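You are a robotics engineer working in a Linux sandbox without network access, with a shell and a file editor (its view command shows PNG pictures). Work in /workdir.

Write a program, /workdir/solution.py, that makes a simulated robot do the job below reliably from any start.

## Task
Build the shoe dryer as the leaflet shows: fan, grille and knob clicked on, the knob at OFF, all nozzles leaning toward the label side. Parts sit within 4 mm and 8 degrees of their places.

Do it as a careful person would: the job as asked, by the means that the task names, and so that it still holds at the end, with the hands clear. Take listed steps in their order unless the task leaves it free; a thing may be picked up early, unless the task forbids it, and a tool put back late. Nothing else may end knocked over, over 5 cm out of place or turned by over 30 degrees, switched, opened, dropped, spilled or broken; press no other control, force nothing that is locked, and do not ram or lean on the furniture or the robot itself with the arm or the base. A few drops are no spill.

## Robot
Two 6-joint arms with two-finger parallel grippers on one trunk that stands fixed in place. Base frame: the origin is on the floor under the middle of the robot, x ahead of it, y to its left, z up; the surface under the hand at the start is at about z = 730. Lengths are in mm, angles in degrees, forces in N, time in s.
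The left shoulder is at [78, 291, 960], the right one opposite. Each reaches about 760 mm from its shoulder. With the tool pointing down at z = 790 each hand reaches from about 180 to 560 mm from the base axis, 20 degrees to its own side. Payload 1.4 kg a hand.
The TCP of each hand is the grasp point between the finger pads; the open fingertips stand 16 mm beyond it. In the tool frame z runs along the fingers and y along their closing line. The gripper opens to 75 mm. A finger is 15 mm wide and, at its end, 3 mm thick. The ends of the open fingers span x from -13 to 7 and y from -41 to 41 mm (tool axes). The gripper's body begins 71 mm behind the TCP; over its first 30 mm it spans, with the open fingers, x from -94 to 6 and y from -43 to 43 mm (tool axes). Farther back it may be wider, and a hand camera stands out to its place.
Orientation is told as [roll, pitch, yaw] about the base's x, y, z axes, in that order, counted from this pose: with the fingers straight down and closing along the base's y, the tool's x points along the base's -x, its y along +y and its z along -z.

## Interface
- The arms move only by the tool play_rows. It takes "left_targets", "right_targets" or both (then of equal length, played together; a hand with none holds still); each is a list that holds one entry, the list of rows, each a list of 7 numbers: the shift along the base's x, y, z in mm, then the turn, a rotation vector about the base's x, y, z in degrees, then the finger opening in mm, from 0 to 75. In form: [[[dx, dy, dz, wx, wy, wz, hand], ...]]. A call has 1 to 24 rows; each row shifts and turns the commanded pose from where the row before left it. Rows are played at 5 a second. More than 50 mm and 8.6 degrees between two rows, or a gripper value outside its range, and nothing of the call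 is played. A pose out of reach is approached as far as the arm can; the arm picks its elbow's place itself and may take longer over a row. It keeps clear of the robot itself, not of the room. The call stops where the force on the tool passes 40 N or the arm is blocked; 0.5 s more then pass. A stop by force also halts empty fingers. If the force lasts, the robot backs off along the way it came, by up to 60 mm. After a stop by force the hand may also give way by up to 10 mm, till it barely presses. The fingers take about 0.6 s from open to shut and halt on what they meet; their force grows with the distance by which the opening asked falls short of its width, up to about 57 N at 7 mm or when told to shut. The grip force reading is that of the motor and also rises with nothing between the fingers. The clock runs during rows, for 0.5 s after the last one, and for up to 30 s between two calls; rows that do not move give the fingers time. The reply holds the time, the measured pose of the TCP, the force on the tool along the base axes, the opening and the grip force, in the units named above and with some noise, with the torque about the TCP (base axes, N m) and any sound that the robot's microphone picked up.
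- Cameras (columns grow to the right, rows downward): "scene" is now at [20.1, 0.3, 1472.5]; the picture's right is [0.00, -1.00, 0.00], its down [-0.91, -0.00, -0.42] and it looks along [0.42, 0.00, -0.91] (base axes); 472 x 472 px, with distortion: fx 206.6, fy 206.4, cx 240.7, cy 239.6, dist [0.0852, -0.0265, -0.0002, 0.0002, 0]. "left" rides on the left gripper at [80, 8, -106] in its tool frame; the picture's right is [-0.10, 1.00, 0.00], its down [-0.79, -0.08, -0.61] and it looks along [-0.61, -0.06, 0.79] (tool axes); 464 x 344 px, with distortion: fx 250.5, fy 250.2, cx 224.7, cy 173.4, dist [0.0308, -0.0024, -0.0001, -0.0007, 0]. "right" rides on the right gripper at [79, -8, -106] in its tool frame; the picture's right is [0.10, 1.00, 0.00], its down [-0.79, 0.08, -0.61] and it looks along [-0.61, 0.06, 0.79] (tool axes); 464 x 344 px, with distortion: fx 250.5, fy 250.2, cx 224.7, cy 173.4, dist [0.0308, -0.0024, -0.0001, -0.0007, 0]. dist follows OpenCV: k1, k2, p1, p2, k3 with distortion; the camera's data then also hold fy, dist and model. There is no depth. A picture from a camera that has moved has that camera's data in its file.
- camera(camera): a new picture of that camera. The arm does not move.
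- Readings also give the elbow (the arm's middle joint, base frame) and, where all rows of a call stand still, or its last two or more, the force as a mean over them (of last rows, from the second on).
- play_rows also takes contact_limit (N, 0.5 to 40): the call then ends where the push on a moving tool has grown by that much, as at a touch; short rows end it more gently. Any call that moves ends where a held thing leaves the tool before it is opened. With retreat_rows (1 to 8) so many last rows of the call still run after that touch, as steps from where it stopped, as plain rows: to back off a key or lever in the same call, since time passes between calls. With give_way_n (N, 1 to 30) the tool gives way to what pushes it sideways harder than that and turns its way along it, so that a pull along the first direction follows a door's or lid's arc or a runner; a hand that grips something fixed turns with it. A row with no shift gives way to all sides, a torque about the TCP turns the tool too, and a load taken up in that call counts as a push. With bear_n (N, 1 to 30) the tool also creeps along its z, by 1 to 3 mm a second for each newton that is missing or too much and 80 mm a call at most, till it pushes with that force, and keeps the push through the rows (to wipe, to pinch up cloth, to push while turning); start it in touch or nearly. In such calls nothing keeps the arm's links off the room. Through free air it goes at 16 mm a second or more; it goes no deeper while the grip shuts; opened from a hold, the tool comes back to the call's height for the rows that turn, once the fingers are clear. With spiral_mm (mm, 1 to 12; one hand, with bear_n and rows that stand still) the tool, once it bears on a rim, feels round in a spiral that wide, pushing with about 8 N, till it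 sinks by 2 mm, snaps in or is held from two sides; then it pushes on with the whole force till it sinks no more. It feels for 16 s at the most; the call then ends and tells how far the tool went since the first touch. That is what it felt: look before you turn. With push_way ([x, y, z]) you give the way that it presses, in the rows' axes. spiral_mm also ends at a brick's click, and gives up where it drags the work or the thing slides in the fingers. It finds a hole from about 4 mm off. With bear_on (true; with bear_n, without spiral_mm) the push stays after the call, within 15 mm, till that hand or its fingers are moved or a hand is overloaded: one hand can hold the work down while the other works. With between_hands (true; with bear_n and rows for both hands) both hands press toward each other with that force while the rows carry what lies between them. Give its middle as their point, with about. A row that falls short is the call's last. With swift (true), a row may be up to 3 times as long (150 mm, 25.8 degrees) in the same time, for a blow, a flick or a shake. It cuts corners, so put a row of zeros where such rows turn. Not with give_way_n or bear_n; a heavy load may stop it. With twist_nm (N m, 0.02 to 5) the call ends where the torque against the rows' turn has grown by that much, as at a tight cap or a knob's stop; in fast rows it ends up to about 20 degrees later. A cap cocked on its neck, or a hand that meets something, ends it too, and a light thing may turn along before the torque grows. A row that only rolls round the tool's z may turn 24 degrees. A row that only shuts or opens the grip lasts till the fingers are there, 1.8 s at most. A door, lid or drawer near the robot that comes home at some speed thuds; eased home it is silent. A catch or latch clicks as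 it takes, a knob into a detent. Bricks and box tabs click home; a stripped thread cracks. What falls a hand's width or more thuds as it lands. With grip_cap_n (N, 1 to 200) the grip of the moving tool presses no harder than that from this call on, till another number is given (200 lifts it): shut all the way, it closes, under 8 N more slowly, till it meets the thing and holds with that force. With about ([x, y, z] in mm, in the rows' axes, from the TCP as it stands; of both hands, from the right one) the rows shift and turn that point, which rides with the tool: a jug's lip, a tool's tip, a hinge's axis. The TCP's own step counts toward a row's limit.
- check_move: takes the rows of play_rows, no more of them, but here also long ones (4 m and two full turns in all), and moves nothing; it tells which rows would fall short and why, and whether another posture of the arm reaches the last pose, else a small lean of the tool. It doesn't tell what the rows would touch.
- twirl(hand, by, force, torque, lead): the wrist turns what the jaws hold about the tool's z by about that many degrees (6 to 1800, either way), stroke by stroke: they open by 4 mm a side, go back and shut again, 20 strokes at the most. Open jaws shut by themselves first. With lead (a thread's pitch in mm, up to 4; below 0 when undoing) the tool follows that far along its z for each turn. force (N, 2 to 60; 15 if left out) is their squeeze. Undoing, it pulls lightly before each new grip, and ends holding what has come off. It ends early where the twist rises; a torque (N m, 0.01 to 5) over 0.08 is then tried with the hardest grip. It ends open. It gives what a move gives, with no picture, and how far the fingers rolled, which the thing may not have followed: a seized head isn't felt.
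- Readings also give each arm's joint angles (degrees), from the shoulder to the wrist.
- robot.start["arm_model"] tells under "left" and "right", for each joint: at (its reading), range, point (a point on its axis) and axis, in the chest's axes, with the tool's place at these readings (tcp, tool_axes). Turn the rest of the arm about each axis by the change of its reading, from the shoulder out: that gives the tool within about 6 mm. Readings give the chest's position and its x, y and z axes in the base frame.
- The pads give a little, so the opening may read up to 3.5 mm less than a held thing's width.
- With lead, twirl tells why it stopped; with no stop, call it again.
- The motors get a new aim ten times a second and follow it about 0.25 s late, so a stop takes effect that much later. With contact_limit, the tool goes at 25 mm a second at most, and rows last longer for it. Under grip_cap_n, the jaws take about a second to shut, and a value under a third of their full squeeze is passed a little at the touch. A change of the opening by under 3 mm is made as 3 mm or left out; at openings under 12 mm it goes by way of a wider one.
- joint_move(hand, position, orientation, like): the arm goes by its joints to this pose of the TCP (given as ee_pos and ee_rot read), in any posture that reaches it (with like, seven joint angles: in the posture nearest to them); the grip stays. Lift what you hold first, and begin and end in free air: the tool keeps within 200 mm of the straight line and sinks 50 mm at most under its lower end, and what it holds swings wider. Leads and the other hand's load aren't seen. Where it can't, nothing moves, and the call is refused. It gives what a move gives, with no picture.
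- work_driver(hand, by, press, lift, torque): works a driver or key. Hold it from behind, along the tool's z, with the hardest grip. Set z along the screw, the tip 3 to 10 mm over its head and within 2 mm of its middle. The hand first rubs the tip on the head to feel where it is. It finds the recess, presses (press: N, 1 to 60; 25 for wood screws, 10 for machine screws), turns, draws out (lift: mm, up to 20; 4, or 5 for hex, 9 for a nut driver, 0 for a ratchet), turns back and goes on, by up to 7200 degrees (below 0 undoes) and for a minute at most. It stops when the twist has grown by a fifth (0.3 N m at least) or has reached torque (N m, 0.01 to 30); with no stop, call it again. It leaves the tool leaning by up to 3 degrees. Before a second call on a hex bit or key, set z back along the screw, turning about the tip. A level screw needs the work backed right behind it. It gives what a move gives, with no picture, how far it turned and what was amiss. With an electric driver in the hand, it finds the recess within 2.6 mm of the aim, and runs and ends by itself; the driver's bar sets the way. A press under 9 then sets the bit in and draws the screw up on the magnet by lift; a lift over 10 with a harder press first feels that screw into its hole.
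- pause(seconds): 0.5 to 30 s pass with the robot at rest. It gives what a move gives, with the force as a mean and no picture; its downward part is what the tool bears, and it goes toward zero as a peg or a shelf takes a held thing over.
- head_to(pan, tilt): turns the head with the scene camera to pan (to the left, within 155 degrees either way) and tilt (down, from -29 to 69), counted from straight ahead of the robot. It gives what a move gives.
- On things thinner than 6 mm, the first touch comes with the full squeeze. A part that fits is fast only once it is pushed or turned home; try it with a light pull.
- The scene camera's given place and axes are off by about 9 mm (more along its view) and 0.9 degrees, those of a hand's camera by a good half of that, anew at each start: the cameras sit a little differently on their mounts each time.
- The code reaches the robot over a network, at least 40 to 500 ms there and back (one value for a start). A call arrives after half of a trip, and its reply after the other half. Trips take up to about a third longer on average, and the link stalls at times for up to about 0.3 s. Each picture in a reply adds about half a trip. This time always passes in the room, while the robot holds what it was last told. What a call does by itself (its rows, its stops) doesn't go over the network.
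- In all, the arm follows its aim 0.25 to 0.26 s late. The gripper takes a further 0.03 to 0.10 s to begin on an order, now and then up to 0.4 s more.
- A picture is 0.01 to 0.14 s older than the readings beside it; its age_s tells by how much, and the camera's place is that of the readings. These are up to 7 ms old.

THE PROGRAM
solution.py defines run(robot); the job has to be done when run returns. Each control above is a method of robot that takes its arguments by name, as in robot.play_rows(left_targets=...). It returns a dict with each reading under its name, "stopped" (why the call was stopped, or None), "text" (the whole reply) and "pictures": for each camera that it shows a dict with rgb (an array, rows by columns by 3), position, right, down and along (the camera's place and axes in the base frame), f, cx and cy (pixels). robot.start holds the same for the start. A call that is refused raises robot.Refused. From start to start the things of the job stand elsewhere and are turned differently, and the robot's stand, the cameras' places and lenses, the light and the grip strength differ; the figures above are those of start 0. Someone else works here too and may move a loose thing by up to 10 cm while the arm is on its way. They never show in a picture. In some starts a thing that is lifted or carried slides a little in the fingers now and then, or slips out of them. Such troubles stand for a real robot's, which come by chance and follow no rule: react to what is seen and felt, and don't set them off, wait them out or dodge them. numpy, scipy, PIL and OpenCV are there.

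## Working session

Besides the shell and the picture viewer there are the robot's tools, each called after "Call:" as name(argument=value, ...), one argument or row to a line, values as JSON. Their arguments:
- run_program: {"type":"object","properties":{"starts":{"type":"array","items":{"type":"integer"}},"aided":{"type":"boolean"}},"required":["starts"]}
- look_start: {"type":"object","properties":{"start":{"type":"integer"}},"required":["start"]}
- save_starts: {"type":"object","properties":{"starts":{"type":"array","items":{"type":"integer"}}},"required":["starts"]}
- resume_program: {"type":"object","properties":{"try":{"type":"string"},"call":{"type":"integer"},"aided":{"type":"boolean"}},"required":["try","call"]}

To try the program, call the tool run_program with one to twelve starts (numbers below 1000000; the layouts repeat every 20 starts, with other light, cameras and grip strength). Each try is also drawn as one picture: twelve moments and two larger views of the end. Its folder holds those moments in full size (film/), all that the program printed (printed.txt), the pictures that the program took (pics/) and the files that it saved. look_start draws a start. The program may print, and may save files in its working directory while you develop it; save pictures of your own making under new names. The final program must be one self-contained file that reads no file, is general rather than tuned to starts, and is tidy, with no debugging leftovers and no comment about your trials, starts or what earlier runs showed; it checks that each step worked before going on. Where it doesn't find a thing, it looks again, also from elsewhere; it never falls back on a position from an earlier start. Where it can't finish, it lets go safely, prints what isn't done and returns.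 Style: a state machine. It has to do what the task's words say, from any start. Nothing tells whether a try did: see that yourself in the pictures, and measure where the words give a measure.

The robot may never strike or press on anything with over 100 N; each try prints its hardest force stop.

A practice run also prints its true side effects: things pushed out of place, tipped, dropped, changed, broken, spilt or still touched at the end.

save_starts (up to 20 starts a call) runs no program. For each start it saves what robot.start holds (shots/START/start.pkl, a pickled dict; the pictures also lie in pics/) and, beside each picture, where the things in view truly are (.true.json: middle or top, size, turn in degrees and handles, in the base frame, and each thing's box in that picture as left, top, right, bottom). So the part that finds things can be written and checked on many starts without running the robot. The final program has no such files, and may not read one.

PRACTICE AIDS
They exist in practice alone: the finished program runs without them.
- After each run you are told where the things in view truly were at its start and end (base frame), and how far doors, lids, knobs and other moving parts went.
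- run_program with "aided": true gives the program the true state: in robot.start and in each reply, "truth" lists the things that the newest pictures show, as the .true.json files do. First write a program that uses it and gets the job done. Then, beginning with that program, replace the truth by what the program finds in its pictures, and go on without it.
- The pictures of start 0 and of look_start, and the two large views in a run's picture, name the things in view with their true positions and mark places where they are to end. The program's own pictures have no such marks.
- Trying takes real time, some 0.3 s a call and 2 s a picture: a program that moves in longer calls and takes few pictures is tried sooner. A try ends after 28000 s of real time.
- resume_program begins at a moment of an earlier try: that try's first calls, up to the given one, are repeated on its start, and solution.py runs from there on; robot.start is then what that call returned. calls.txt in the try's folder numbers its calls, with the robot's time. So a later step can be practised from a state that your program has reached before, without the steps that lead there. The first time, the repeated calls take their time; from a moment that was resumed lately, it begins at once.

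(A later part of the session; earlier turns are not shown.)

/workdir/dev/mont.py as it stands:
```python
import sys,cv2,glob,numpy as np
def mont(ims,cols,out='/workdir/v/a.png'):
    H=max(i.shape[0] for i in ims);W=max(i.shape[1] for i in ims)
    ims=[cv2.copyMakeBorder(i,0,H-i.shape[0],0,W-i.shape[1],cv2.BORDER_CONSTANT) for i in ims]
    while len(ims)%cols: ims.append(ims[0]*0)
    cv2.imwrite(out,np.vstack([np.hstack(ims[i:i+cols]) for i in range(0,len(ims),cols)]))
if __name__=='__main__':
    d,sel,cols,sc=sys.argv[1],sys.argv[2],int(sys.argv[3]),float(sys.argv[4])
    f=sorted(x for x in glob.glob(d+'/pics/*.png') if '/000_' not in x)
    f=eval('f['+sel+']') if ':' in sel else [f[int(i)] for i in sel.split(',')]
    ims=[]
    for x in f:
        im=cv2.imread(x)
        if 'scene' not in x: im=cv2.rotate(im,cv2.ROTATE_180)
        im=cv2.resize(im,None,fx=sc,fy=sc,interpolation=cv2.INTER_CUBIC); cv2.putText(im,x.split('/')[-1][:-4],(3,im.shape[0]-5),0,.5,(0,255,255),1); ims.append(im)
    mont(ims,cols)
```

```bash
cd /workdir; cat src/k_hands.py
```

```text
# ---------------------------------------------------------------- handling parts

# Where to aim in successive tries, in mm along the camera's view and across it.
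SEARCH_PATTERN = [(0, 0), (1.7, 0), (-1.7, 0), (0, 1.6), (0, -1.6)]
# For the grille: the heading of its low side from the camera's view, and how far it is set off that way.
HOOKS = [(0, 1.8), (180, 1.8), (90, 1.8), (270, 1.8), (0, 2.8), (180, 2.8), (45, 1.0), (225, 1.0)]
HOOK_TILT = 6.5


class Hands:
    """Picks parts up, puts them down and fits them."""

    def __init__(self, world, arms, eyes):
        self.world, self.rig, self.arms, self.eyes = world, world.rig, arms, eyes

    def _sight(self, arm, part, *doubt):
        picture = self.eyes.shoot(arm.side)
        self.eyes.learn(picture)
        if not self.eyes.refit(picture, part, *doubt):
            part.lose()
            raise Setback(f"the {part.kind.name} is not where it was")
        return picture

    def pick(self, part, leg):
        arm = self.arms[leg.side]
        part.T = leg.source
        arm.set_opening(leg.width + leg.gap, grip_cap_n=float(leg.squeeze))
        arm.travel(part.T @ leg.grip @ BACK_OFF)
        self.eyes.miss_parts(self._sight(arm, part, 3, 3, 1.2, 1.5, 1.5, 4))
        if part.T is None or any(other.T is None and other.last_seen is not None for other in self.world.parts):
            raise Setback("something has been moved")
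        grip = part.kind.spun_like(part.T, leg.source, True) @ leg.grip
        try:
            arm.creep(grip @ pose(p=(0, 0, -34)), grip[:3, 2], within=1.5)
            arm.creep(grip @ pose(p=(0, 0, -1)), grip[:3, 2], stride=8, touch=4)
            self._sight(arm, part, 1.5, 1.5, 0.8, 1, 1, 1.5)
            print('    before', step_between(arm.tool, grip).round(1), file=LOG)  # DEV
            arm.set_opening(0, rows=6)
            print('    width', arm.width, round(leg.width, 1), step_between(arm.tool, grip).round(1), file=LOG)  # DEV
            if abs(arm.width + 1 - leg.width) > 4:
                part.lose()
                raise Setback(f"the fingers did not close on the {part.kind.name}")
        except Setback:
            arm.set_opening(leg.width + leg.gap, rows=4)
            arm.creep(arm.tool @ BACK_OFF, -grip[:3, 2], stride=10, within=3)
            raise
        T = inv(arm.tool) @ part.T
        middle = move(inv(arm.tool) @ part.kind.spun_like(part.T, leg.source, True) @ leg.grip, (0, 0, 9))
        arm.held = Hold(arm.side, part, shifted(T, -middle * [0, 1, 0]), arm.width, leg.gap)
        rolls = abs(part.T[2, 2]) < 0.85 or leg.gap < PICK_GAP
        part.T = part.fitted = None
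        arm.creep(shifted(arm.tool, LIFT * UP), UP, stride=7, within=3)
        self.check_hold(arm, 1.5, 0.4, 1.5, 2.5, 3, 2.5, spin=8.0 * rolls)

    def check_hold(self, arm, *doubt, spin=0.0):
        """Makes sure by feel and sight that the part is still in the hand; returns the picture."""
        hold = arm.held
        if arm.width < 0.5 * hold.width:
            self._lose(arm)
            raise Setback(f"the {hold.part.kind.name} has slipped out")
        picture = self.eyes.see_hold(arm, *doubt, spin=spin)
        if picture is None:
            self.abandon(arm)
            raise Setback(f"the {hold.part.kind.name} cannot be made out in the fingers")
        return picture

    def _lose(self, arm):
        hold, arm.held = arm.held, None
        hold.part.last_seen = move(arm.tool @ hold.T, hold.part.kind.centre)
        hold.part.last_seen[2] = self.world.ground(hold.part.last_seen[None])[0] + 10
        arm.set_opening(hold.width + 1 + RELEASE_GAP, rows=4)

    def abandon(self, arm):
        """Lowers a part that is badly held onto a free spot of the board till it touches, and lets go."""
        hold, world = arm.held, self.world
        centre, tilted = move(hold.T, hold.part.kind.centre), pose(arm.tool[:3, :3])
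        spots = free_spots(world, world.solids(), 20) + (hold.part.kind.radius + LIFT) * UP
        tools = (pose(p=spots)[:, None] @ SPINS @ tilted @ pose(p=-centre)).reshape(-1, 4, 4)
        room = np.minimum(*(self.rig.reach(arm.side, shifted(tools, -drop * UP))[1] for drop in (0, hold.part.kind.radius + LIFT)))
        tools = tools[room > 3]
        gaps = world.clearance(arm.side, shifted(tools, -LIFT * UP), arm.width, world.solids(["board"]), hold.spheres())
        for tool in tools[np.argsort(-gaps)][:8]:
            with contextlib.suppress(NoWay):
                arm.travel(tool)
                break
        arm.creep(shifted(arm.tool, -220 * UP), touch=220, within=3)
        self._lose(arm)
        arm.creep(shifted(arm.tool @ BACK_OFF, LIFT * UP), UP, within=3)

    def _within_reach(self, arm, goal):
        """Refuses a tool pose that the arm cannot take freely with its present grip."""
        gap = self.world.clearance(arm.side, goal[None], arm.width + RELEASE_GAP, self.world.solids())[0]
        if self.rig.reach(arm.side, goal)[1] < 0.5 or gap < -2.5:
            raise Setback("the part has shifted too far in the fingers")

    def release(self, arm, gap=RELEASE_GAP):
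        """Lets go and backs off; the part is then taken to lie where it was held."""
        hold, tool = arm.held, arm.tool
        hold.part.T, arm.held = tool @ hold.T, None
        arm.set_opening(hold.width + 1 + gap, rows=4)
        arm.creep(tool @ BACK_OFF, -tool[:3, 2], within=3)
        return hold.part

    def put_down(self, arm, target):
        """Sets the held part down on the board; a nozzle that is to stand comes down on its heel."""
        hold = arm.held
        top_heavy = hold.part.kind.colour == "orange" and target[2, 2] > 0.99
        target = target @ pose(rx(-2.5 * top_heavy))
        arm.travel(shifted(target, LIFT * UP) @ inv(hold.T))
        self.eyes.learn(self.check_hold(arm, 0.8, 0.3, 0.8, 1, 2, 1), more=[self._held_screen(arm)])
        goal, point = hold.part.kind.spun_like(target, arm.tool @ hold.T) @ inv(hold.T), move(hold.T, hold.part.kind.centre)
        self._within_reach(arm, goal)
        arm.creep(shifted(goal, 9 * UP), point=point, within=1.5)
        plunge = Plunge(arm, goal, point)
        plunge.steer(6)
        plunge.sink(4)
        if top_heavy:
            self._settle(arm, plunge)
        else:
            plunge.push(1.5)
        part = self.release(arm, hold.gap)
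        part.T = self.world.grounded(part.kind, part.kind.nearest_rest(part.T)[0])
        self._sight(arm, part, 3, 3, 1.5, 4, 4, 4)

    @staticmethod
    def _settle(arm, plunge):
        """Lets a top-heavy part come to stand flat, by sliding loosened fingers some way down it."""
        plunge.push(3)
        touch, load = plunge.height, 3
        arm.set_opening(0, rows=4, grip_cap_n=1.5)
        print('      loosened', arm.width, arm.reply[arm.side + '_finger_force'], plunge.offset.round(1), file=LOG)  # DEV
        while load < 12 and plunge.height > touch - 6:
            before = plunge.height
            if plunge.order(before - 2, -load * UP):
                break
            load += 1.5 * (plunge.height > before - 1)
        plunge.push(1)
        arm.held.T = inv(arm.tool) @ shifted(arm.tool @ arm.held.T, (touch - plunge.height) * UP)

    def _held_screen(self, arm):
        return arm.held.part.kind.meshes[0], inv(self.rig.mount[arm.side]) @ arm.held.T

    def _seen_goal(self, arm, seat, twin, picture):
        """The tool's pose at which the held part is home, as one picture of its hand shows the seat."""
        base, screen, back = self.rig.place("base"), self._held_screen(arm), inv(picture.T)
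        views = [(picture, back, [screen, *self.eyes.screens(picture, ["base", "board"])], 0.01)]
        fit = Fit(views, FIXTURES["base"].meshes, base, spread_in_room(base, seat.T[:3, 3], 2, 2, 2, 0.7, 0.7, 0.7))
        print('    seen', fit.count, round(fit.quality, 2), step_between(base @ seat.T, fit.T @ seat.T).round(1), file=LOG)  # DEV
        base = fit.T if fit.quality > 0.45 and fit.count > 30 else base
        home, items = base @ seat.T @ twin, []
        if seat.kind.colour == "orange":
            tube, mouth = seat.under.part, move(home, SPIGOT * UP)
            upright, views = base @ tube.fitted, [(picture, back, [screen, *self.eyes.screens(picture, [tube])], 0.01)]
            fit = Fit(views, tube.kind.meshes, upright, spread_in_room(upright, tube.kind.centre, 1.2, 1.2, 0.6, 1, 1, 1))
            print('    tube', fit.count, round(fit.quality, 2), (move(fit.T @ inv(upright), mouth) - mouth).round(1), file=LOG)  # DEV
            items = [(tube.kind.meshes, back @ fit.T)]  # DEV
            if fit.quality > 0.4:
                home = shifted(home, move(fit.T @ inv(upright), mouth) - mouth)
        show(picture, [(seat.kind.meshes, screen[1]), (FIXTURES["base"].meshes, back @ base), *items], 'hover')  # DEV
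        return seat.kind.spun_like(home, arm.tool @ arm.held.T) @ inv(arm.held.T)

    def _hover(self, arm, seat, twin):
        """Brings the held part over its seat, seeing both anew on the way; returns the tool's pose at which it is home."""
        for _ in range(4):
            picture, point = self.check_hold(arm, 0.7, 0.3, 0.7, 1, 2, 1), arm.held.T[:3, 3]
            screen = self._held_screen(arm)
            if self.eyes.learn(picture, ["base"], [screen])["base"] is False:
                self.rig.loosen("base", 6)
                if self.eyes.learn(picture, ["base"], [screen])["base"] is False:
                    raise Setback("the base is not where it was")
            print('    base', getattr(picture, 'notes', None), file=LOG)  # DEV
            goal = self._seen_goal(arm, seat, twin, picture)
            self._within_reach(arm, goal)
            offset = move(arm.tool, point) - move(goal, point)
            if norm(offset * LEVEL) < 7 and norm(step_between(goal, arm.tool)[3:]) < 4:
                break
            arm.creep(shifted(goal, max(offset[2] - 4, seat.depth + 10) * UP), point=point, within=2)
        return goal

    def _approach(self, arm, seat, twin, goal, entry, over):
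        """Lowers the part, set to an entry pose beside its goal, till it touches. Some way over each catch, pictures correct its line."""
        point, first = arm.held.T[:3, 3], seat.catches[0] + over
        arm.creep(shifted(entry, max(first + 4, seat.depth + 7) * UP), point=point, stride=8, within=1.2)
        plunge, aside = Plunge(arm, entry, point), move(entry, point) - move(goal, point)
        for catch in seat.catches:
            for _ in range(5):
                plunge.steer(catch + over)
                seen = self._seen_goal(arm, seat, twin, self.eyes.shoot(arm.side))
                plunge.shift_goal(move(seen, point) + aside - move(plunge.goal, point))
                print('    servo', plunge.offset.round(1), file=LOG)  # DEV
                if norm(plunge.offset * LEVEL) < 0.7:
                    break
        plunge.sink(seat.catches[-1] + over - 1.5)
        return plunge

    def _enter(self, arm, seat, twin, goal, aside):
        """Lowers the part straight into its seat; if it rests on the rim, stirs it, and turns an oval one to and fro."""
        plunge = self._approach(arm, seat, twin, goal, shifted(goal, aside), 4.5)
        plunge.push(3)
        plunge.push(5)
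        for sideways in (1.0, 1.4):
            if plunge.height > seat.inside and not plunge.clicked:
                plunge.stir(sideways)
                plunge.push(5)
        for turn in (5, -10, 15, -20) if len(seat.kind.alike) < len(SPINS) else ():
            if plunge.height > seat.inside:
                plunge.turn_goal(turn)
                plunge.push(7)
        return plunge

    def _hook(self, arm, seat, twin, goal, way, offset):
        """Tilts a cap, hooks its low side over the rim, draws it against the rim and levels it."""
        middle = move(goal, arm.held.T[:3, 3])
        tilted = pose(rotm(np.cross(UP, way) * HOOK_TILT), middle + offset * way) @ pose(p=-middle) @ goal
        plunge = self._approach(arm, seat, twin, goal, tilted, 7)
        goal = shifted(goal, (plunge.goal - tilted)[:3, 3])
        plunge.goal = shifted(plunge.goal, -offset * way)
        plunge.push(2, -3 * way)
        plunge.push(3, -4 * way)
        plunge.goal = shifted(goal, plunge.offset * LEVEL - plunge.trim)
        plunge.push(3, -2.5 * way)
        plunge.push(5)
        return plunge

    @staticmethod
    def _press_home(seat, plunge):
        """Pushes on a part that has found its way in; tells whether it is home."""
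        height = plunge.height
        if height > seat.inside and not plunge.clicked:
            return False
        for load in range(9, 34, 4) if seat.clicks else () if seat.kind is FILTER else (8, 11, 14, 18):
            if plunge.clicked or plunge.push(load) or plunge.arm.force[2] > 33:
                break
            height = plunge.height + 0.14 * (load - 5)
            if not seat.clicks and height < 1.5 and load > 10:
                break
        return plunge.clicked if seat.clicks else height < 3

    def insert(self, arm, seat, target):
        """Fits the held part into its seat and lets go of it."""
        twin = inv(self.rig.place("base") @ seat.T) @ target
        arm.travel(shifted(target, (seat.depth + LIFT) * UP) @ inv(arm.held.T))
        for first, second in HOOKS if seat.kind is GRILLE else SEARCH_PATTERN:
            goal = self._hover(arm, seat, twin)
            view = rz(heading(goal[:3, :3] @ (arm.held.T - self.rig.mount[arm.side])[:3, 3]))
            if seat.kind is GRILLE:
                plunge = self._hook(arm, seat, twin, goal, view @ rz(first)[:, 0], second)
            else:
                plunge = self._enter(arm, seat, twin, goal, view @ (first, second, 0))
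            home = self._press_home(seat, plunge)
            print('   try', (first, second), home, plunge.offset.round(1), plunge.load)  # DEV
            plunge.ease()
            self.rig.loosen("base", 0.7)
            if home or not plunge.rise(seat.depth + 8):
                return self.release(arm)
        arm.creep(shifted(arm.tool, 15 * UP), UP, within=3)
        raise Setback(f"the {seat.kind.name} does not go in")
```

```bash
cd /workdir; cat src/l_job.py; cat dev/t55.py dev/t56.py dev/hp.py
```

```text
# ---------------------------------------------------------------- the state machine

State = enum.Enum("State", "CALIBRATE FIND CHOOSE PICK CARRY PUT_DOWN INSERT CHECK RECOVER INSPECT LET_GO WITHDRAW DONE")


class Job:
    """Each state is a method of the same name that returns the next state; a setback leads to RECOVER."""

    SETBACKS_PER_SEAT = 9
    SETBACKS_IN_ALL = 40
    SETBACKS_IN_ALL = int(open('/workdir/dev/setbacks.txt').read())  # DEV

    def __init__(self, robot):
        self.rng = np.random.default_rng(0)
        self.rig = Rig(robot.start)
        self.world = World(self.rig)
        self.arms = {side: Arm(robot, self.world, side, self.rng) for side in SIDE}
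        self.eyes = Eyes(robot, self.world, self.arms, self.rng)
        self.hands = Hands(self.world, self.arms, self.eyes)
        self.refused = robot.Refused
        self.steps = leaflet_steps()
        self.seats = [seat for step in self.steps for seat in step]
        self.world.parts = [Part(kind) for kind in KINDS for seat in self.seats if seat.kind is kind]
        self.state, self.setbacks, self.calibrated, self.searches = State.CALIBRATE, 0, False, 0
        self.seat = self.part = self.leg = None
        self.pictures, self.shunned = [], []

    def run(self):
        while self.state is not State.DONE:
            note(self)  # DEV
            try:
                self.state = getattr(self, self.state.name.lower())()
            except (Setback, self.refused) as setback:
                print(f"{self.state.name}: {setback}")
                self.setbacks += 1
                self.state = self.after_setback()
        for seat in self.seats:
            if seat.part is None:
                print(f"Not done: a {seat.kind.name} is not fitted.")

    def after_setback(self):
        if self.setbacks <= self.SETBACKS_IN_ALL:
            return self.state if self.state in (State.LET_GO, State.WITHDRAW) else State.RECOVER
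        return State.LET_GO if self.setbacks <= self.SETBACKS_IN_ALL + 5 else State.DONE

    @property
    def busy_arm(self):
        return next((arm for arm in self.arms.values() if arm.held), None)

    def lost_parts(self):
        return [part for part in self.world.parts if part.T is None and not (self.busy_arm and self.busy_arm.held.part is part)]

    def park(self):
        for arm in self.arms.values():
            arm.park()

    def overview(self):
        """With both arms out of the way, sees whether the base and the loose parts are where they were."""
        self.park()
        picture = self.eyes.shoot("scene")
        if self.eyes.learn(picture)["base"] is False:
            print('  base lost', picture.notes)  # DEV
            self.eyes.find_base(picture)
        self.eyes.miss_parts(picture)
        return picture

    def calibrate(self):
        self.park()
        picture, found = self.eyes.find_fixtures()
        if not (found["base"] and found["board"]):
            self.eyes.robot.head_to(pan=float(self.rng.uniform(-15, 15)), tilt=float(self.rng.uniform(55, 68)))
            raise Setback("the base and the board are not seen")
        self.pictures = []
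        for side, arm in self.arms.items():
            arm.set_opening(FULL_OPENING)
            pictures = self.eyes.survey(side)
            arm.park()
            if len(pictures) < 4:
                raise Setback(f"the {side} camera is not calibrated")
            self.pictures += pictures
        self.eyes.review([*self.pictures, picture])
        self.calibrated = True
        return State.FIND

    def find(self):
        """Looks from near at everything that could be a lost part; the hands keep high meanwhile."""
        self.world.unknown_below = self.rig.level + 150
        self.searches += 1
        rough = Search(self.eyes, [*self.pictures, self.overview()])
        for arm in self.arms.values():
            arm.set_opening(FULL_OPENING)
        lost = self.lost_parts()
        targets = [part.last_seen for part in lost if part.last_seen is not None]
        for colour in Search.COLOURS:
            count = sum(part.kind.colour == colour for part in lost)
            targets += list(rough.spots(colour, 55, count + min(count, 2)))
        if self.searches > 1:
            targets += list(self.rng.permutation(move(self.rig.place("board"), box((-400, -220, 220, 400), (-90, 80, 220), [20])))[:6])
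        print('  targets', np.round(targets).astype(int).tolist(), file=LOG)  # DEV
        self.pictures = self.eyes.scan(np.reshape(targets, (-1, 3)))
        search = Search(self.eyes, [*self.pictures, self.overview()])
        dump(self, search.pictures)  # DEV
        for part in self.lost_parts():
            search.locate(part)
            part.last_seen = None
            if part.kind is KNOB and part.T is not None:
                self.eyes.orient_knob(part, self.pictures)
        self.pictures = []
        if self.lost_parts() and self.searches < 3:
            return State.FIND
        self.world.unknown_below, self.searches = 0, 0
        return State.CHOOSE

    def choose(self):
        """Chooses the next seat of the leaflet's present step, a part for it, and a grip."""
        self.leg = None
        self.overview()
        seats = next(([seat for seat in step if seat.part is None] for step in self.steps if not all(seat.part for seat in step)), [])
        if any(part.last_seen is not None for part in self.lost_parts()):
            raise Setback("a part is no longer where it was")
        if not seats:
            return State.INSPECT
        base, options = self.rig.place("base"), []
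        for seat in seats:
            loose = [part for part in self.world.parts if part.kind is seat.kind and part.T is not None and part.fitted is None]
            alike = [other for other in seats if other.kind is seat.kind]
            loose.sort(key=lambda part: part.centre[1])
            alike.sort(key=lambda other: (base @ other.T)[1, 3])
            crossed = [len(loose) > 1 and rank != alike.index(seat) for rank in range(len(loose))]
            options += [(seat.setbacks // 3 + cross - (base @ seat.T)[0, 3] / 1000, seat, part) for part, cross in zip(loose, crossed)]
        for _, seat, part in sorted(options, key=lambda option: option[0]):
            if seat.setbacks < self.SETBACKS_PER_SEAT:
                self.leg = next_leg(self.world, part, base @ seat.T, seat.depth, None, self.shunned)
                print('  ', seat.kind.name, CHAINS)  # DEV
                if self.leg:
                    self.seat, self.part = seat, part
                    return State.PICK
        if self.lost_parts() and self.setbacks < self.SETBACKS_IN_ALL:
            self.setbacks += 12
            return State.FIND
        return State.LET_GO

    def pick(self):
        self.hands.pick(self.part, self.leg)
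        return State.CARRY

    def carry(self):
        """Decides, for the grip as it really is, whether the part goes home or is first put down."""
        arm, seat = self.busy_arm, self.seat
        leg = next_leg(self.world, self.part, self.rig.place("base") @ seat.T, seat.depth, arm.held, self.shunned)
        print('   carry', CHAINS, file=LOG)  # DEV
        if leg is None or seat.setbacks >= self.SETBACKS_PER_SEAT:
            self.hands.abandon(arm)
            raise Setback(f"there is no way on with the {self.part.kind.name} in this grip")
        self.leg = leg
        return State.INSERT if self.leg.final else State.PUT_DOWN

    def put_down(self):
        self.seat.setbacks += 1
        self.hands.put_down(self.busy_arm, self.leg.target)
        return State.CHOOSE

    def insert(self):
        self.hands.insert(self.busy_arm, self.seat, self.leg.target)
        return State.CHECK

    def check(self):
        """Sees whether the part has stayed in its seat; in doubt, looks again from farther off."""
        part, seat, arm = self.part, self.seat, self.arms[self.leg.side]
        there = self.look_at_seat(arm, 1, 1, 2, 2, 2, 2) or seat.kind is FAN
        if not (there and self.accept(seat, part)):
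            part.T = part.kind.spun_like(self.leg.target, part.T)
            if arm.go_view(part.centre, (200, 300), lambda postures, _: norm(postures - arm.joints), (30, 60), [part, "base"]):
                there = self.look_at_seat(arm, 2, 2, 3, 2, 2, 3)
            if not there:
                part.lose()
                raise Setback(f"the {part.kind.name} has not stayed in its seat")
            if not self.accept(seat, part):
                raise Setback(f"the {part.kind.name} does not sit right")
        self.shunned = []
        return State.CHOOSE

    def look_at_seat(self, arm, *doubt):
        picture = self.eyes.shoot(arm.side)
        self.eyes.learn(picture, ["base"])
        return self.eyes.refit(picture, self.part, *doubt)

    def accept(self, seat, part):
        """Counts a part as fitted if its pose is near enough to its seat."""
        seen = inv(self.rig.place("base")) @ part.T
        ideal = part.kind.spun_like(part.kind.nearest_twin(seat.T, seen), seen)
        shift = norm((move(seen, part.kind.centre) - move(ideal, part.kind.centre)) * (1, 1, 0.75))
        turn = norm(step_between(ideal, seen)[3:])
        print('   seated', part.kind.name, (move(seen, part.kind.centre) - move(ideal, part.kind.centre)).round(1), step_between(ideal, seen)[3:].round(1))  # DEV
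        seat.part, part.fitted = (part, ideal) if shift < 3.8 and turn < 6 else (None, None)
        self.world.carry_fitted()
        return seat.part is not None

    def recover(self):
        if not self.calibrated:
            return State.CALIBRATE
        if self.leg:
            self.seat.setbacks += 1
            self.shunned.append((self.leg.side, (self.leg.target if self.busy_arm else self.leg.source) @ self.leg.grip))
        if self.busy_arm:
            self.hands.check_hold(self.busy_arm, 2, 0.4, 2, 2, 6, 2)
            return State.CARRY
        self.leg = None
        if any(part.last_seen is not None for part in self.lost_parts()):
            return State.FIND
        return State.CHOOSE

    def inspect(self):
        """Looks the dryer over from both sides; a part that is seen to be out of its seat is fitted again."""
        middle = move(self.rig.place("base"), (0, 0, 120))
        shown = [seat for seat in self.seats if seat.kind not in (FAN, FILTER)]
        faults = collections.Counter()
        for side, arm in self.arms.items():
            arm.set_opening(FULL_OPENING)
            if arm.go_view(middle, (280, 420), lambda postures, _: norm(postures - arm.joints), (30, 60), ["base", *self.world.parts]):
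                picture = self.eyes.shoot(side)
                self.eyes.learn(picture, ["base"])
                for seat in shown:
                    seen, share = coverage(picture, seat.kind, seat.part.T, self.eyes.screens(picture, [seat.part]))
                    print('    inspect', seat.kind.name, round(seen, 2), round(share, 2), file=LOG)  # DEV
                    faults[seat] += (seen > 0.5) * (1 if share < 0.5 else -1)
            arm.park()
        for seat in shown:
            if faults[seat] > 0:
                seat.part.lose()
                seat.part = None
        if not all(seat.part for seat in shown):
            raise Setback("a part has left its seat")
        return State.LET_GO

    def let_go(self):
        arm = self.busy_arm
        if arm:
            self.hands.check_hold(arm, 2, 0.4, 2, 2, 6, 2)
            self.hands.abandon(arm)
        return State.WITHDRAW

    def withdraw(self):
        self.park()
        return State.DONE


def run(robot):
    robot = Counted(robot)  # DEV
    if resumed(robot): return  # DEV
    Job(robot).run()
from hp import *
import time,re
class L:
    def write(s,t):
        if t.strip(): s.t=getattr(s,'t','')+t+' '
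lib.LOG=L()
for run in sys.argv[1:]:
    lines=open(f'/workdir/runs/{run}/log.txt').read().split('\n');F=files(run)
    for i,l in enumerate(lines):
        m=re.match(r'(\d+) (INSERT|PUT_DOWN) ',l)
        if not m: continue
        n=int(m.group(1))
        try: job=lib.load(f'/workdir/runs/{run}/state{n}.pkl')
        except Exception as e: print(e);break
        arm=job.busy_arm;c=min(k for k in F if k>n)
        old=next((x for x in lines[i:i+4] if x.startswith('    hold')),None)
        if old is None: continue
        p=pic(job,run,c,arm.width);job.eyes.shoot=lambda s:p
        q=p.joints;type(arm).joints=property(lambda s,q=q:q)
        lib.LOG.t='';t=time.time();job.eyes.see_hold(arm,.7,.3,.7,1,2,1)
        new=lib.LOG.t.strip()
        big=lambda s:norm(np.array(re.findall(r'\[([^\]]*)\]',s)[-1].split(),float))>2
        if big(old) or big(new) or time.time()-t>3: print(run,n,arm.held.part.kind.name,'\n   old',old.strip(),'\n   new',new,round(time.time()-t,1))
from hp import *
ims=[]
for a in sys.argv[1:]:
    run,n=a.split('/');n=int(n);run=run if '_' in run else '041_start'+run;F=files(run)
    job=lib.load(f'/workdir/runs/{run}/state{n}.pkl');arm=job.busy_arm;c=min(k for k in F if k>n)
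    p=pic(job,run,c,arm.width);job.eyes.shoot=lambda s:p;type(arm).joints=property(lambda s,q=p.joints:q)
    H=arm.held.T;back=inv(job.rig.mount[arm.side]);k=arm.held.part.kind
    job.eyes.see_hold(arm,.7,.3,.7,1,2,1)
    u=p.pixel(move(back@H,k.centre));cx,cy=int(p.width-u[0]),int(p.height-u[1]);x0,y0=np.clip(cx-75,0,p.width-150),np.clip(cy-85,0,p.height-170)
    im=draw(p,[(k.meshes,back@H,(0,0,255)),(k.meshes,back@arm.held.T,(0,255,0))],(x0,y0,x0+150,y0+170),3).copy();cv2.putText(im,a,(4,20),0,.7,(0,255,255),2);ims.append(im)
mont(ims,4)
from lib import *
import lib,json,glob,sys
from mont import mont
def files(run):
    fs=sorted(glob.glob(f'/workdir/runs/{run}/pics/*.png'),key=lambda f:int(f.split('/')[-1].split('_')[0]))
    calls=[int(l.split()[0]) for l in open(f'/workdir/runs/{run}/calls.txt') if 'camera' in l]
    return dict(zip(calls,fs[len(fs)-len(calls):]))
def pic(job,run,call,opening=75):
    f=files(run)[call];side=f[:-4].split('_')[-1];d=json.load(open(f[:-4]+'.json'));d['rgb']=cv2.imread(f)[...,::-1];p=Picture(side,d)
    p.postures={s:a.joints for s,a in job.arms.items() if s!=side};p.opening=opening
    if side in SIDE: p.joints=inverse(side,p.told@inv(job.rig.told_mount[side]))
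    job.eyes.prepare(p);return p
def draw(p,items,crop=None,sc=2):
    im=(255*(p.raw[...,::-1]/255.)**.7).astype(np.uint8);im=cv2.resize(im,None,fx=sc,fy=sc,interpolation=cv2.INTER_CUBIC)
    for meshes,T,col in items:
        M=Match(p,meshes,T,2,spacing=3)
        for u in (p.pixel(move(T,M.points))+.5)*sc-.5: cv2.circle(im,(int(round(u[0])),int(round(u[1]))),1,col,-1)
    if p.camera!='scene': im=cv2.rotate(im,cv2.ROTATE_180)
    return im if crop is None else im[crop[1]*sc:crop[3]*sc,crop[0]*sc:crop[2]*sc]
```

```bash
cd /workdir; cat src/h_arm.py src/j_plan.py
```

```text
# ---------------------------------------------------------------- moving an arm


class Setback(Exception):
    """A step did not work; the state machine decides what to do next."""


class NoWay(Setback):
    """No free path was found, and nothing has moved."""


PARKED = np.array([42.0, -4.0, 96.0, 70.0, 0.0, 0.0])


class Arm:
    """Moves one arm to true poses, through the calibration and round the obstacles."""

    def __init__(self, robot, world, side, rng):
        self.robot, self.world, self.rig, self.side, self.rng = robot, world, world.rig, side, rng
        self.reply, self.opening = robot.start, FULL_OPENING
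        self.held = None

    @property
    def joints(self):
        return inverse(self.side, read_pose(self.reply, self.side))

    @property
    def tool(self):
        return self.rig.tool(self.side, self.joints)

    @property
    def width(self):
        return self.reply[self.side + "_grip_width"]

    @property
    def force(self):
        return np.array(self.reply[self.side + "_ft_force"])

    def play(self, steps, **options):
        """Plays steps of shift and turn at the present opening; tells why they were cut short, if so."""
        rows = [[*map(float, step), float(self.opening)] for step in steps]
        for first in range(0, len(rows), 24):
            self.reply = self.robot.play_rows(**{self.side + "_targets": [rows[first:first + 24]]}, **options)
            if self.reply["stopped"]:
                print('  stopped', self.side, self.reply["time_s"], self.reply["stopped"][:70])  # DEV
                return self.reply["stopped"]
        return None

    def follow(self, tools, pace, rest=1, **options):
        """Goes through true tool poses in rows of at most pace mm, then rests for some rows."""
        poses = np.concatenate([read_pose(self.reply, self.side)[None], forward(self.side, self.rig.aim(self.side, tools))])
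        steps = step_between(poses[:-1], poses[1:])
        marks = np.r_[0, np.cumsum(np.maximum(norm(steps[:, :3]) / pace, norm(steps[:, 3:]) / min(7.5, pace / 3)))]
        at = np.linspace(0, marks[-1], int(marks[-1]) + 2)
        i = np.clip(np.searchsorted(marks, at) - 1, 0, len(steps) - 1)
        poses = stepped(poses[i], steps[i] * ((at - marks[i]) / (np.diff(marks)[i] + 1e-9))[:, None])
        return self.play([*step_between(poses[:-1], poses[1:]), *np.zeros((rest, 6))], **options)

    def glide(self, goal, pace=15, **options):
        """Moves the tool in a straight line."""
        start = self.tool
        step = step_between(start, goal)
        shares = np.linspace(0, 1, int(norm(step) / 15) + 2)[1:, None]
        return self.follow(stepped(start, shares * step), pace, **options)

    def creep(self, goal, way=-UP, point=(0, 0, 0), stride=6.0, within=0.8, touch=0.0):
        """Brings a point of the tool to its goal along a way, in short calls that also steer it onto that line.

        Friction makes each reversal of a joint uncertain, so it never backs up and leaves small turns alone.
        A touch ends it; that is a setback unless it comes within the given distance of the goal.
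        """
        spare, wound, bearing = 3, 0.0, -np.inf
        for _ in range(40):
            tool = self.tool
            error = move(goal, point) - move(tool, point)
            ahead, askew = max(error @ way, 0), norm(step_between(tool, goal)[3:]) > 0.8
            across = error - (error @ way) * way
            if ahead < 0.8:
                spare -= 1
                if spare < 0 or (norm(across) < within and not askew):
                    return
            R, advance = (goal if askew else tool)[:3, :3], min(ahead, stride)
            stopped = self.follow(pose(R, move(tool, point) + across + advance * way - R @ point)[None], 10)
            gained = (move(self.tool, point) - move(tool, point)) @ way
            wound += advance - gained
            if gained > 0.75 * advance > 1:
                wound, bearing = 0.0, self.force @ way
            print('      creep', round(float(ahead), 1), across.round(1), step_between(tool, goal)[3:].round(1), round(float(wound), 1), self.force, file=LOG)  # DEV
            if stopped or wound > 14 or (wound > 2.5 and bearing - self.force @ way > 3.5):
                if not stopped:
                    self.follow(shifted(self.tool, -wound * way)[None], 10)
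                if stopped or ahead - gained > touch:
                    raise Setback("the hand met something")
                return

    def travel(self, goal, skip=()):
        """Goes to a tool pose along a planned path, the last stretch slowly and from a new reading."""
        load = None if self.held is None else self.held.spheres()
        width = self.opening if self.held is None else self.width
        end = self.rig.aim(self.side, goal)
        path = plan_path(self.world, self.side, self.joints, end, width, self.world.solids(skip), load, self.rng)
        if path is None:
            raise NoWay("no free path")
        tools = self.rig.tool(self.side, path[1:])
        for stretch, pace in ((tools[:-4], 42 if self.held is None else 30), (tools[-4:], 18)):
            stopped = len(stretch) and self.follow(stretch, pace)
            if stopped:
                raise Setback("a move was stopped: " + str(stopped))

    def park(self):
        goal = PARKED * [SIDE[self.side], 1, 1, 1, 1, 1]
        if abs(self.joints - goal).max() > 8:
            self.travel(self.rig.tool(self.side, goal))

    def set_opening(self, opening, rows=2, **options):
        self.opening = float(np.clip(opening, 0, FULL_OPENING))
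        self.play(np.zeros((rows, 6)), **options)

    def viewpoints(self, target, distances, dips, count=2500):
        """Random reachable tool poses whose camera shows the target clear of the fingers."""
        uniform = functools.partial(self.rng.uniform, size=count)
        way = rz(uniform(-180, 180)) @ ry(uniform(*dips))
        facing = way @ rx(uniform(-75, 75)) @ np.array([[0, 0, 1], [1, 0, 0], [0, 1, 0.0]]) @ rx(uniform(-19, -11))
        cameras = pose(facing, target - way[..., 0] * uniform(*distances)[:, None])
        tools = cameras @ inv(self.rig.mount[self.side])
        postures, room = self.rig.reach(self.side, tools)
        good = room > 6
        return tools[good], postures[good], cameras[good]

    def go_view(self, target, distances, cost, dips=(35, 88), skip=()):
        """Travels to the free viewpoint that costs least; tells whether there was one."""
        tools, postures, cameras = self.viewpoints(target, distances, dips)
        solids, sights = self.world.solids(), self.world.solids(skip)
        order = np.argsort(cost(postures, cameras))[:400]
        for chunk in np.split(order, np.arange(16, len(order), 16)) if len(order) else ():
            free = np.minimum(self.world.clearance(self.side, tools[chunk], FULL_OPENING, solids), self.world.headroom(tools[chunk])) > 25
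            for i in chunk[free & self.world.in_sight(cameras[chunk, :3, 3], target, sights)][:2]:
                with contextlib.suppress(NoWay):
                    self.travel(tools[i])
                    return True
        return False


class Plunge:
    """Lowers a point of the tool along the upright line through its goal, and pushes there.

    It keeps track of the command, so that the push can be taken back without a jump. The joints are
    soft, the wrist most of all, so each is wound up by just the torque that a straight push needs.
    """

    STIFFNESS = np.radians([80.0, 80.0, 80.0, 10.0, 10.0, 10.0])

    def __init__(self, arm, goal, point):
        self.arm, self.goal, self.point = arm, goal, point
        self.command, self.trim = read_pose(arm.reply, arm.side), self.offset * LEVEL
        self.ordered, self.load, self.clicked = self.height, 0.0, False

    @property
    def offset(self):
        return move(self.arm.tool, self.point) - move(self.goal, self.point)

    @property
    def height(self):
        return self.offset[2]

    def _wound(self, offset, force):
        """The command that puts the point at an offset from its goal and pushes there with a force in N."""
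        arm = self.arm
        q = arm.rig.aim(arm.side, shifted(self.goal, self.trim + offset))
        places = move(forward(arm.side, q + np.vstack([np.zeros(6), np.eye(6)])), [self.point])[:, 0]
        return forward(arm.side, q + (places[1:] - places[0]) @ force / np.radians(1000) / self.STIFFNESS)

    def _play(self, commands):
        arm, step = self.arm, step_between(self.command, commands[0])
        lead_in = stepped(self.command, np.linspace(0, 1, 3 + int(norm(step / [8, 8, 8, 2, 2, 2])))[:, None] * step)
        poses = np.array([*lead_in, *commands[1:]])
        stopped = arm.play([*step_between(poses[:-1], poses[1:]), np.zeros(6)])
        self.command = read_pose(arm.reply, arm.side) if stopped else poses[-1]
        self.clicked |= any(sound in str(arm.reply.get("heard")) for sound in ("snap", "click"))
        return stopped

    def order(self, height, force=(0, 0, 0)):
        """Commands a height over the goal, and a further force in N; tells why it was cut short, if so."""
        stopped = self._play([self._wound(height * UP, force)])
        self.ordered, self.load = (self.height, 0.0) if stopped else (height, -force[2])
        print('      order', round(float(height), 1), np.round(force, 1), self.offset.round(1), self.arm.force, self.arm.reply.get("heard") or '', file=LOG)  # DEV
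        return stopped

    def shift_goal(self, shift):
        """Moves the goal and leaves the command where it is."""
        self.goal, self.trim, self.ordered = shifted(self.goal, shift), self.trim - shift * LEVEL, self.ordered - shift[2]

    def turn_goal(self, turn):
        """Turns the goal about the upright line."""
        middle = move(self.goal, self.point)
        self.goal = pose(rz(turn), middle) @ pose(p=-middle) @ self.goal

    def steer(self, height):
        """Works the point onto its line while coming down to about a height."""
        for _ in range(5 + int(max(self.height - height, 0) / 4)):
            self.trim -= 0.9 * self.offset * LEVEL
            above = self.height - height
            if self.order(self.ordered - (min(above, 4) if above > 0 else -3 * (above < -2))):
                raise Setback("the part met something")
            if norm(self.offset * LEVEL) < 0.5 and self.height < height + 2 or self.ordered < self.height - 7:
                return

    def sink(self, expected):
        """Goes straight down till it meets something, which is expected below a height."""
        slow = 0
        while self.height > -6 and self.ordered > self.height - 10:
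            before, bearing = self.height, self.arm.force[2]
            stopped = self.order(self.ordered - 3)
            slow = slow + 1 if before - self.height < 1.5 and self.height < expected else 0
            if stopped or slow > 1 or (slow and self.arm.force[2] > bearing + 2):
                return

    def stir(self, sideways):
        """Circles once on a rim, with a light push down and a given one to the side."""
        rim, ways = self.height, rz(np.arange(0, 361, 30))[..., 0]
        self._play([self._wound(rim * UP + sideways / 3 * way, sideways * way - 3 * UP) for way in ways])
        print('      stir', sideways, self.offset.round(1), self.arm.force, file=LOG)  # DEV

    def push(self, down, sideways=(0, 0, 0)):
        return self.order(self.height, sideways - down * UP)

    def ease(self):
        """Takes the push back in steps, so that the arm does not spring up."""
        height = self.height
        for load in np.linspace(self.load, 1, int(self.load / 8) + 2)[1:]:
            height = min(self.height, height + 1.5)
            self.order(height, -load * UP)

    def rise(self, height):
        """Draws straight back up to a height; tells whether the part came along under a light pull."""
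        self.ordered = self.height
        while self.height < height:
            before = self.height
            stopped = self.order(self.ordered + 5)
            lag = self.ordered - self.height
            if stopped or lag > 24 or (lag > 13 and self.arm.force[2] < -4):
                self.push(1)
                return False
            if self.height > before + 2:
                self.trim -= 0.7 * self.offset * LEVEL
        return True
# ---------------------------------------------------------------- choosing grips

BACK_OFF = pose(p=(0, 0, -38))
LIFT = 25.0
Leg = collections.namedtuple("Leg", "side grip width gap squeeze source target final cost")


def free_spots(world, solids, count):
    """Places on the board, well apart, that have the most room and lie at a handy distance."""
    spots = move(world.rig.place("board"), box(np.arange(-370, 371, 20), np.arange(-120, 121, 20), [BOARD_TOP]))
    standing = [solid for solid in solids if solid[2] is not FIXTURES["board"].hulls[0]]
    merit, chosen = world.room(spots[:, None] + 9 * UP, np.zeros(1), standing, floor=0) - abs(spots[:, 0] - 340) / 8, []
    while len(chosen) < count:
        chosen.append(spots[merit.argmax()])
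        merit[norm(spots - chosen[-1]) < 75] -= 100
    return np.array(chosen)


class Route:
    """The cheapest chain of grips that takes a part to its goal, resting it on the board between them.

    Place 0 is where the part lies, place 1 its goal. A chain ends there, or at a fixed cost where
    the part is let fall flat. A hold replaces the first grip. Clearances are tested only for the
    grips that the cheapest chain would use.
    """

    REGRIP = 7.0

    def __init__(self, world, part, goal, depth, hold=None, shunned=(), spare=False):
        self.world, self.kind, self.depth, self.hold = world, part.kind, depth, hold
        self.solids = world.solids([part])
        self.places = np.array([goal if hold else part.T, goal])
        self.place_costs, self.ends = np.array([np.inf, 0]), np.array([False, True])
        grips = part.kind.grips_at(self.places[0])
        grips = grips.joined(*(self._spare_grips(T) for T in self.places[bool(hold):] if spare), *([hold.grip()] if hold else []))
        self.grips, self.widths, self.gaps, self.squeezes, self.grip_costs = grips
        self.handles = self.kind.twins[:, None] @ self.grips
        self.costs = np.stack([self._reach_costs(T, True) for T in self.places])
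        self.costs[1] += self._sight_costs()
        for side, tool in shunned:
            step = step_between(self.places[:, None, None] @ self.handles, tool)
            self.costs[:, :, list(SIDE).index(side)] += 4 * np.exp(-(norm(step * [1, 1, 1, 0.7, 0.7, 0.7]) / 20) ** 2)
        self.tested = np.zeros(self.costs.shape, bool)
        self.leg = self._search()
        if self.leg is None or self.leg.cost > self.REGRIP + 2:
            self._add_resting_places()
            self.leg = self._search()

    def _spare_grips(self, place):
        """Some of the part's spare grips that an arm can take freely at a place."""
        spare, found = self.kind.spare_grips(), []
        spare = spare.only(move(place @ spare.tools, GUARDED[:8] * (1, 0.7, 1))[..., 2].min(1) > self.world.rig.level)
        for side in SIDE:
            tools = place @ spare.tools
            grips = spare.only(np.flatnonzero((self.world.rig.reach(side, tools)[1] > 3) & (tools[:, 2, 2] < 0.1))[:1500])
            if len(grips.tools):
                gaps = np.min([self.world.clearance(side, place @ grips.tools @ shift, grips.widths + grips.gaps, self.solids) - needed
                               for shift, needed in ((np.eye(4), 0.5), (BACK_OFF, 6))], 0)
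                grips = self.kind.usable(grips.only(np.flatnonzero(gaps > 0)[:200]))
                found.append(grips.only(np.argsort(grips.costs + np.arange(len(grips.costs)) / 30)[:60]))
        return spare.only(slice(0)).joined(*found)

    def _reach_costs(self, place, allowed):
        """By twin, arm and grip: how awkward the arm's posture is at a place."""
        costs = np.full((len(self.handles), 2, len(self.grips)), np.inf)
        tools = place @ self.handles
        allowed = allowed & (tools[..., 2, 2] < 0.1)
        for arm, side in enumerate(SIDE):
            q, room = self.world.rig.reach(side, tools[allowed])
            awkward = (np.maximum(14 - room, 0) / 9) ** 2 + (q[:, 4] / 70) ** 2 + (q[:, 5] / 130) ** 2
            costs[:, arm][allowed] = np.where(room > 3, awkward, np.inf)
        return costs

    def _sight_costs(self):
        """By arm and grip: how badly the hand's camera sees the part's underside meet its seat."""
        cameras = np.array([self.grips @ self.world.rig.mount[side] for side in SIDE])
        ray = move(inv(cameras), [[0, 0, -8.0]])[..., 0, :]
        off_axis, steep = angle_between(ray, UP), angle_between(cameras[..., :3, 3], UP)
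        return 3 * ramp(off_axis, 22, 36) + 3 * ramp(steep, 30, 10) + 3 * ramp(steep, 65, 88)

    def _add_resting_places(self):
        world, kind, board = self.world, self.kind, self.world.rig.place("board")
        standing = [solid for solid in self.solids if solid[2] is not FIXTURES["board"].hulls[0]]
        chosen = free_spots(world, self.solids, 12)
        places, costs, place_costs, ends = [self.places], [self.costs], [self.place_costs], [self.ends]
        spheres = gripper_spheres(self.widths + self.gaps)
        for number, rest in enumerate(kind.rests_like(-self.hold.T[2] if self.hold else self.places[0, 2])):
            lowest = [(move(rest @ handles, spheres[..., :3])[..., 2] - spheres[..., 3]).min(-1) for handles in self.handles]
            spins = len(kind.twins) > 4 and abs(rest[2, 2]) > 0.99
            tries = (pose(p=chosen)[:, None] @ SPINS[:1 if spins else None] @ rest).reshape(-1, 4, 4)
            skin = move(tries, kind.skin)
            gaps = world.room(skin, np.zeros(len(kind.skin)), standing, floor=0)
            fits = (gaps > 18) & (abs(move(inv(board), skin)[..., :2]) < BOARD_SIZE - 8).all((1, 2))
            places.append(tries[fits])
            costs += [self._reach_costs(T, np.array(lowest) > 2)[None] for T in tries[fits]]
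            place_costs.append(self.REGRIP + 3 * (number > 0) + 6 * (number > 2) + 2 * ramp(gaps[fits], 50, 18))
            ends.append(np.full(fits.sum(), number == len(kind.rests)))
        self.places, self.costs, self.place_costs, self.ends = map(np.concatenate, (places, costs, place_costs, ends))
        self.tested = np.concatenate([self.tested, np.zeros(self.costs[2:].shape, bool)])

    def _test(self, place, through):
        """Adds the cost of tight clearance to the untested grips at a place that look best."""
        ranked = np.where(self.tested[place], np.inf, self.costs[place] + through)
        best = np.argsort(ranked, None)[:24]
        twins, arms, grips = np.unravel_index(best[np.isfinite(ranked.flat[best])], ranked.shape)
        lift, openings = (self.depth + LIFT, self.widths + RELEASE_GAP) if place == 1 else (LIFT, self.widths + self.gaps)
        for arm, side in enumerate(SIDE):
            twin, grip = twins[arms == arm], grips[arms == arm]
            if len(grip):
                tools = self.places[place] @ self.handles[twin, grip]
                tools = np.concatenate([tools, tools @ BACK_OFF, shifted(tools, lift * UP)])
                _, room = self.world.rig.reach(side, tools)
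                gaps = self.world.clearance(side, tools, np.tile(openings[grip], 3), self.solids).reshape(3, -1)
                room = room.reshape(3, -1).min(0)
                held = bool(self.hold) & (grip == len(self.grips) - 1)
                free = (room > 1) & (gaps.min(0) > np.where(held, -2, 0.5)) & (gaps[1] > 6)
                eyes = (tools[len(grip):2 * len(grip)] @ self.world.rig.mount[side])[:, :3, 3]
                top = move(self.places[place], self.kind.centre) + (8 + self.depth * (place == 1)) * UP
                tight = 2.2 * ramp(gaps.min(0), 9, 0) ** 2 + 3 * ramp(room, 10, 1) + 3 * ~self.world.in_sight(eyes, top, self.solids)
                self.costs[place, twin, arm, grip] += np.where(free, tight, np.inf)
                self.tested[place, twin, arm, grip] = True

    def _chain(self, via):
        """The cheapest chain as (place, arm, grip, next place) with its cost, and what each hold costs from there."""
        to_go = np.where(self.ends, self.place_costs, np.inf)
        for _ in range(4):
            holding = (via + to_go[:, None, None]).min(0)
            picking = via + self.grip_costs + holding
            to_go = self.place_costs + np.where(self.ends, 0, picking.min((1, 2)))
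        if self.hold:
            arm = list(SIDE).index(self.hold.side)
            picking[0] = np.inf
            picking[0, arm, -1] = holding[arm, -1]
        chain, place, cost = [], 0, picking[0].min()
        while not self.ends[place] and np.isfinite(cost) and len(chain) < 6:
            arm, grip = np.unravel_index(picking[place].argmin(), picking[place].shape)
            chain.append((place, arm, grip, (via[:, arm, grip] + to_go).argmin()))
            place = chain[-1][3]
        return chain, cost, holding

    def _search(self):
        via = self.costs.min(1)
        for _ in range(400):
            chain, cost, holding = self._chain(via)
            if not chain:
                return None
            stops = [(place, self.costs[place, :, arm, grip].argmin(), arm, grip)
                     for source, arm, grip, target in chain for place in (source, target)]
            untested = [stop for stop in stops[bool(self.hold):] if not self.tested[stop]]
            if not untested:
                (source, first, arm, grip), (target, second, _, _) = stops[:2]
                self.chain = [(list(SIDE)[a], np.round(self.places[p][:3, 3]).tolist(), round(float(angle_between(-(self.places[p] @ self.handles[t, g])[:3, 2], UP)))) for p, t, a, g in stops]  # DEV
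                return Leg(list(SIDE)[arm], self.grips[grip], self.widths[grip], self.gaps[grip], self.squeezes[grip],
                           self.places[source] @ self.kind.twins[first], self.places[target] @ self.kind.twins[second], target == 1, cost)
            for place, _, arm, grip in untested:
                through = np.minimum(holding, cost) + self.grip_costs
                through[arm, grip] = -100
                self._test(place, through)
                via[place] = self.costs[place].min(0)
        return None


def next_leg(*task):
    """The first leg of the cheapest route, with spare grips where the usual ones do badly."""
    routes = [Route(*task)]
    if routes[0].leg is None or routes[0].leg.cost > 2 * Route.REGRIP + 2:
        routes.append(Route(*task, spare=True))
    CHAINS[:] = [(round(float(route.leg.cost), 1), route.chain) if route.leg else None for route in routes]  # DEV
    return min((route.leg for route in routes if route.leg), key=lambda leg: leg.cost, default=None)


CHAINS = []  # DEV
```

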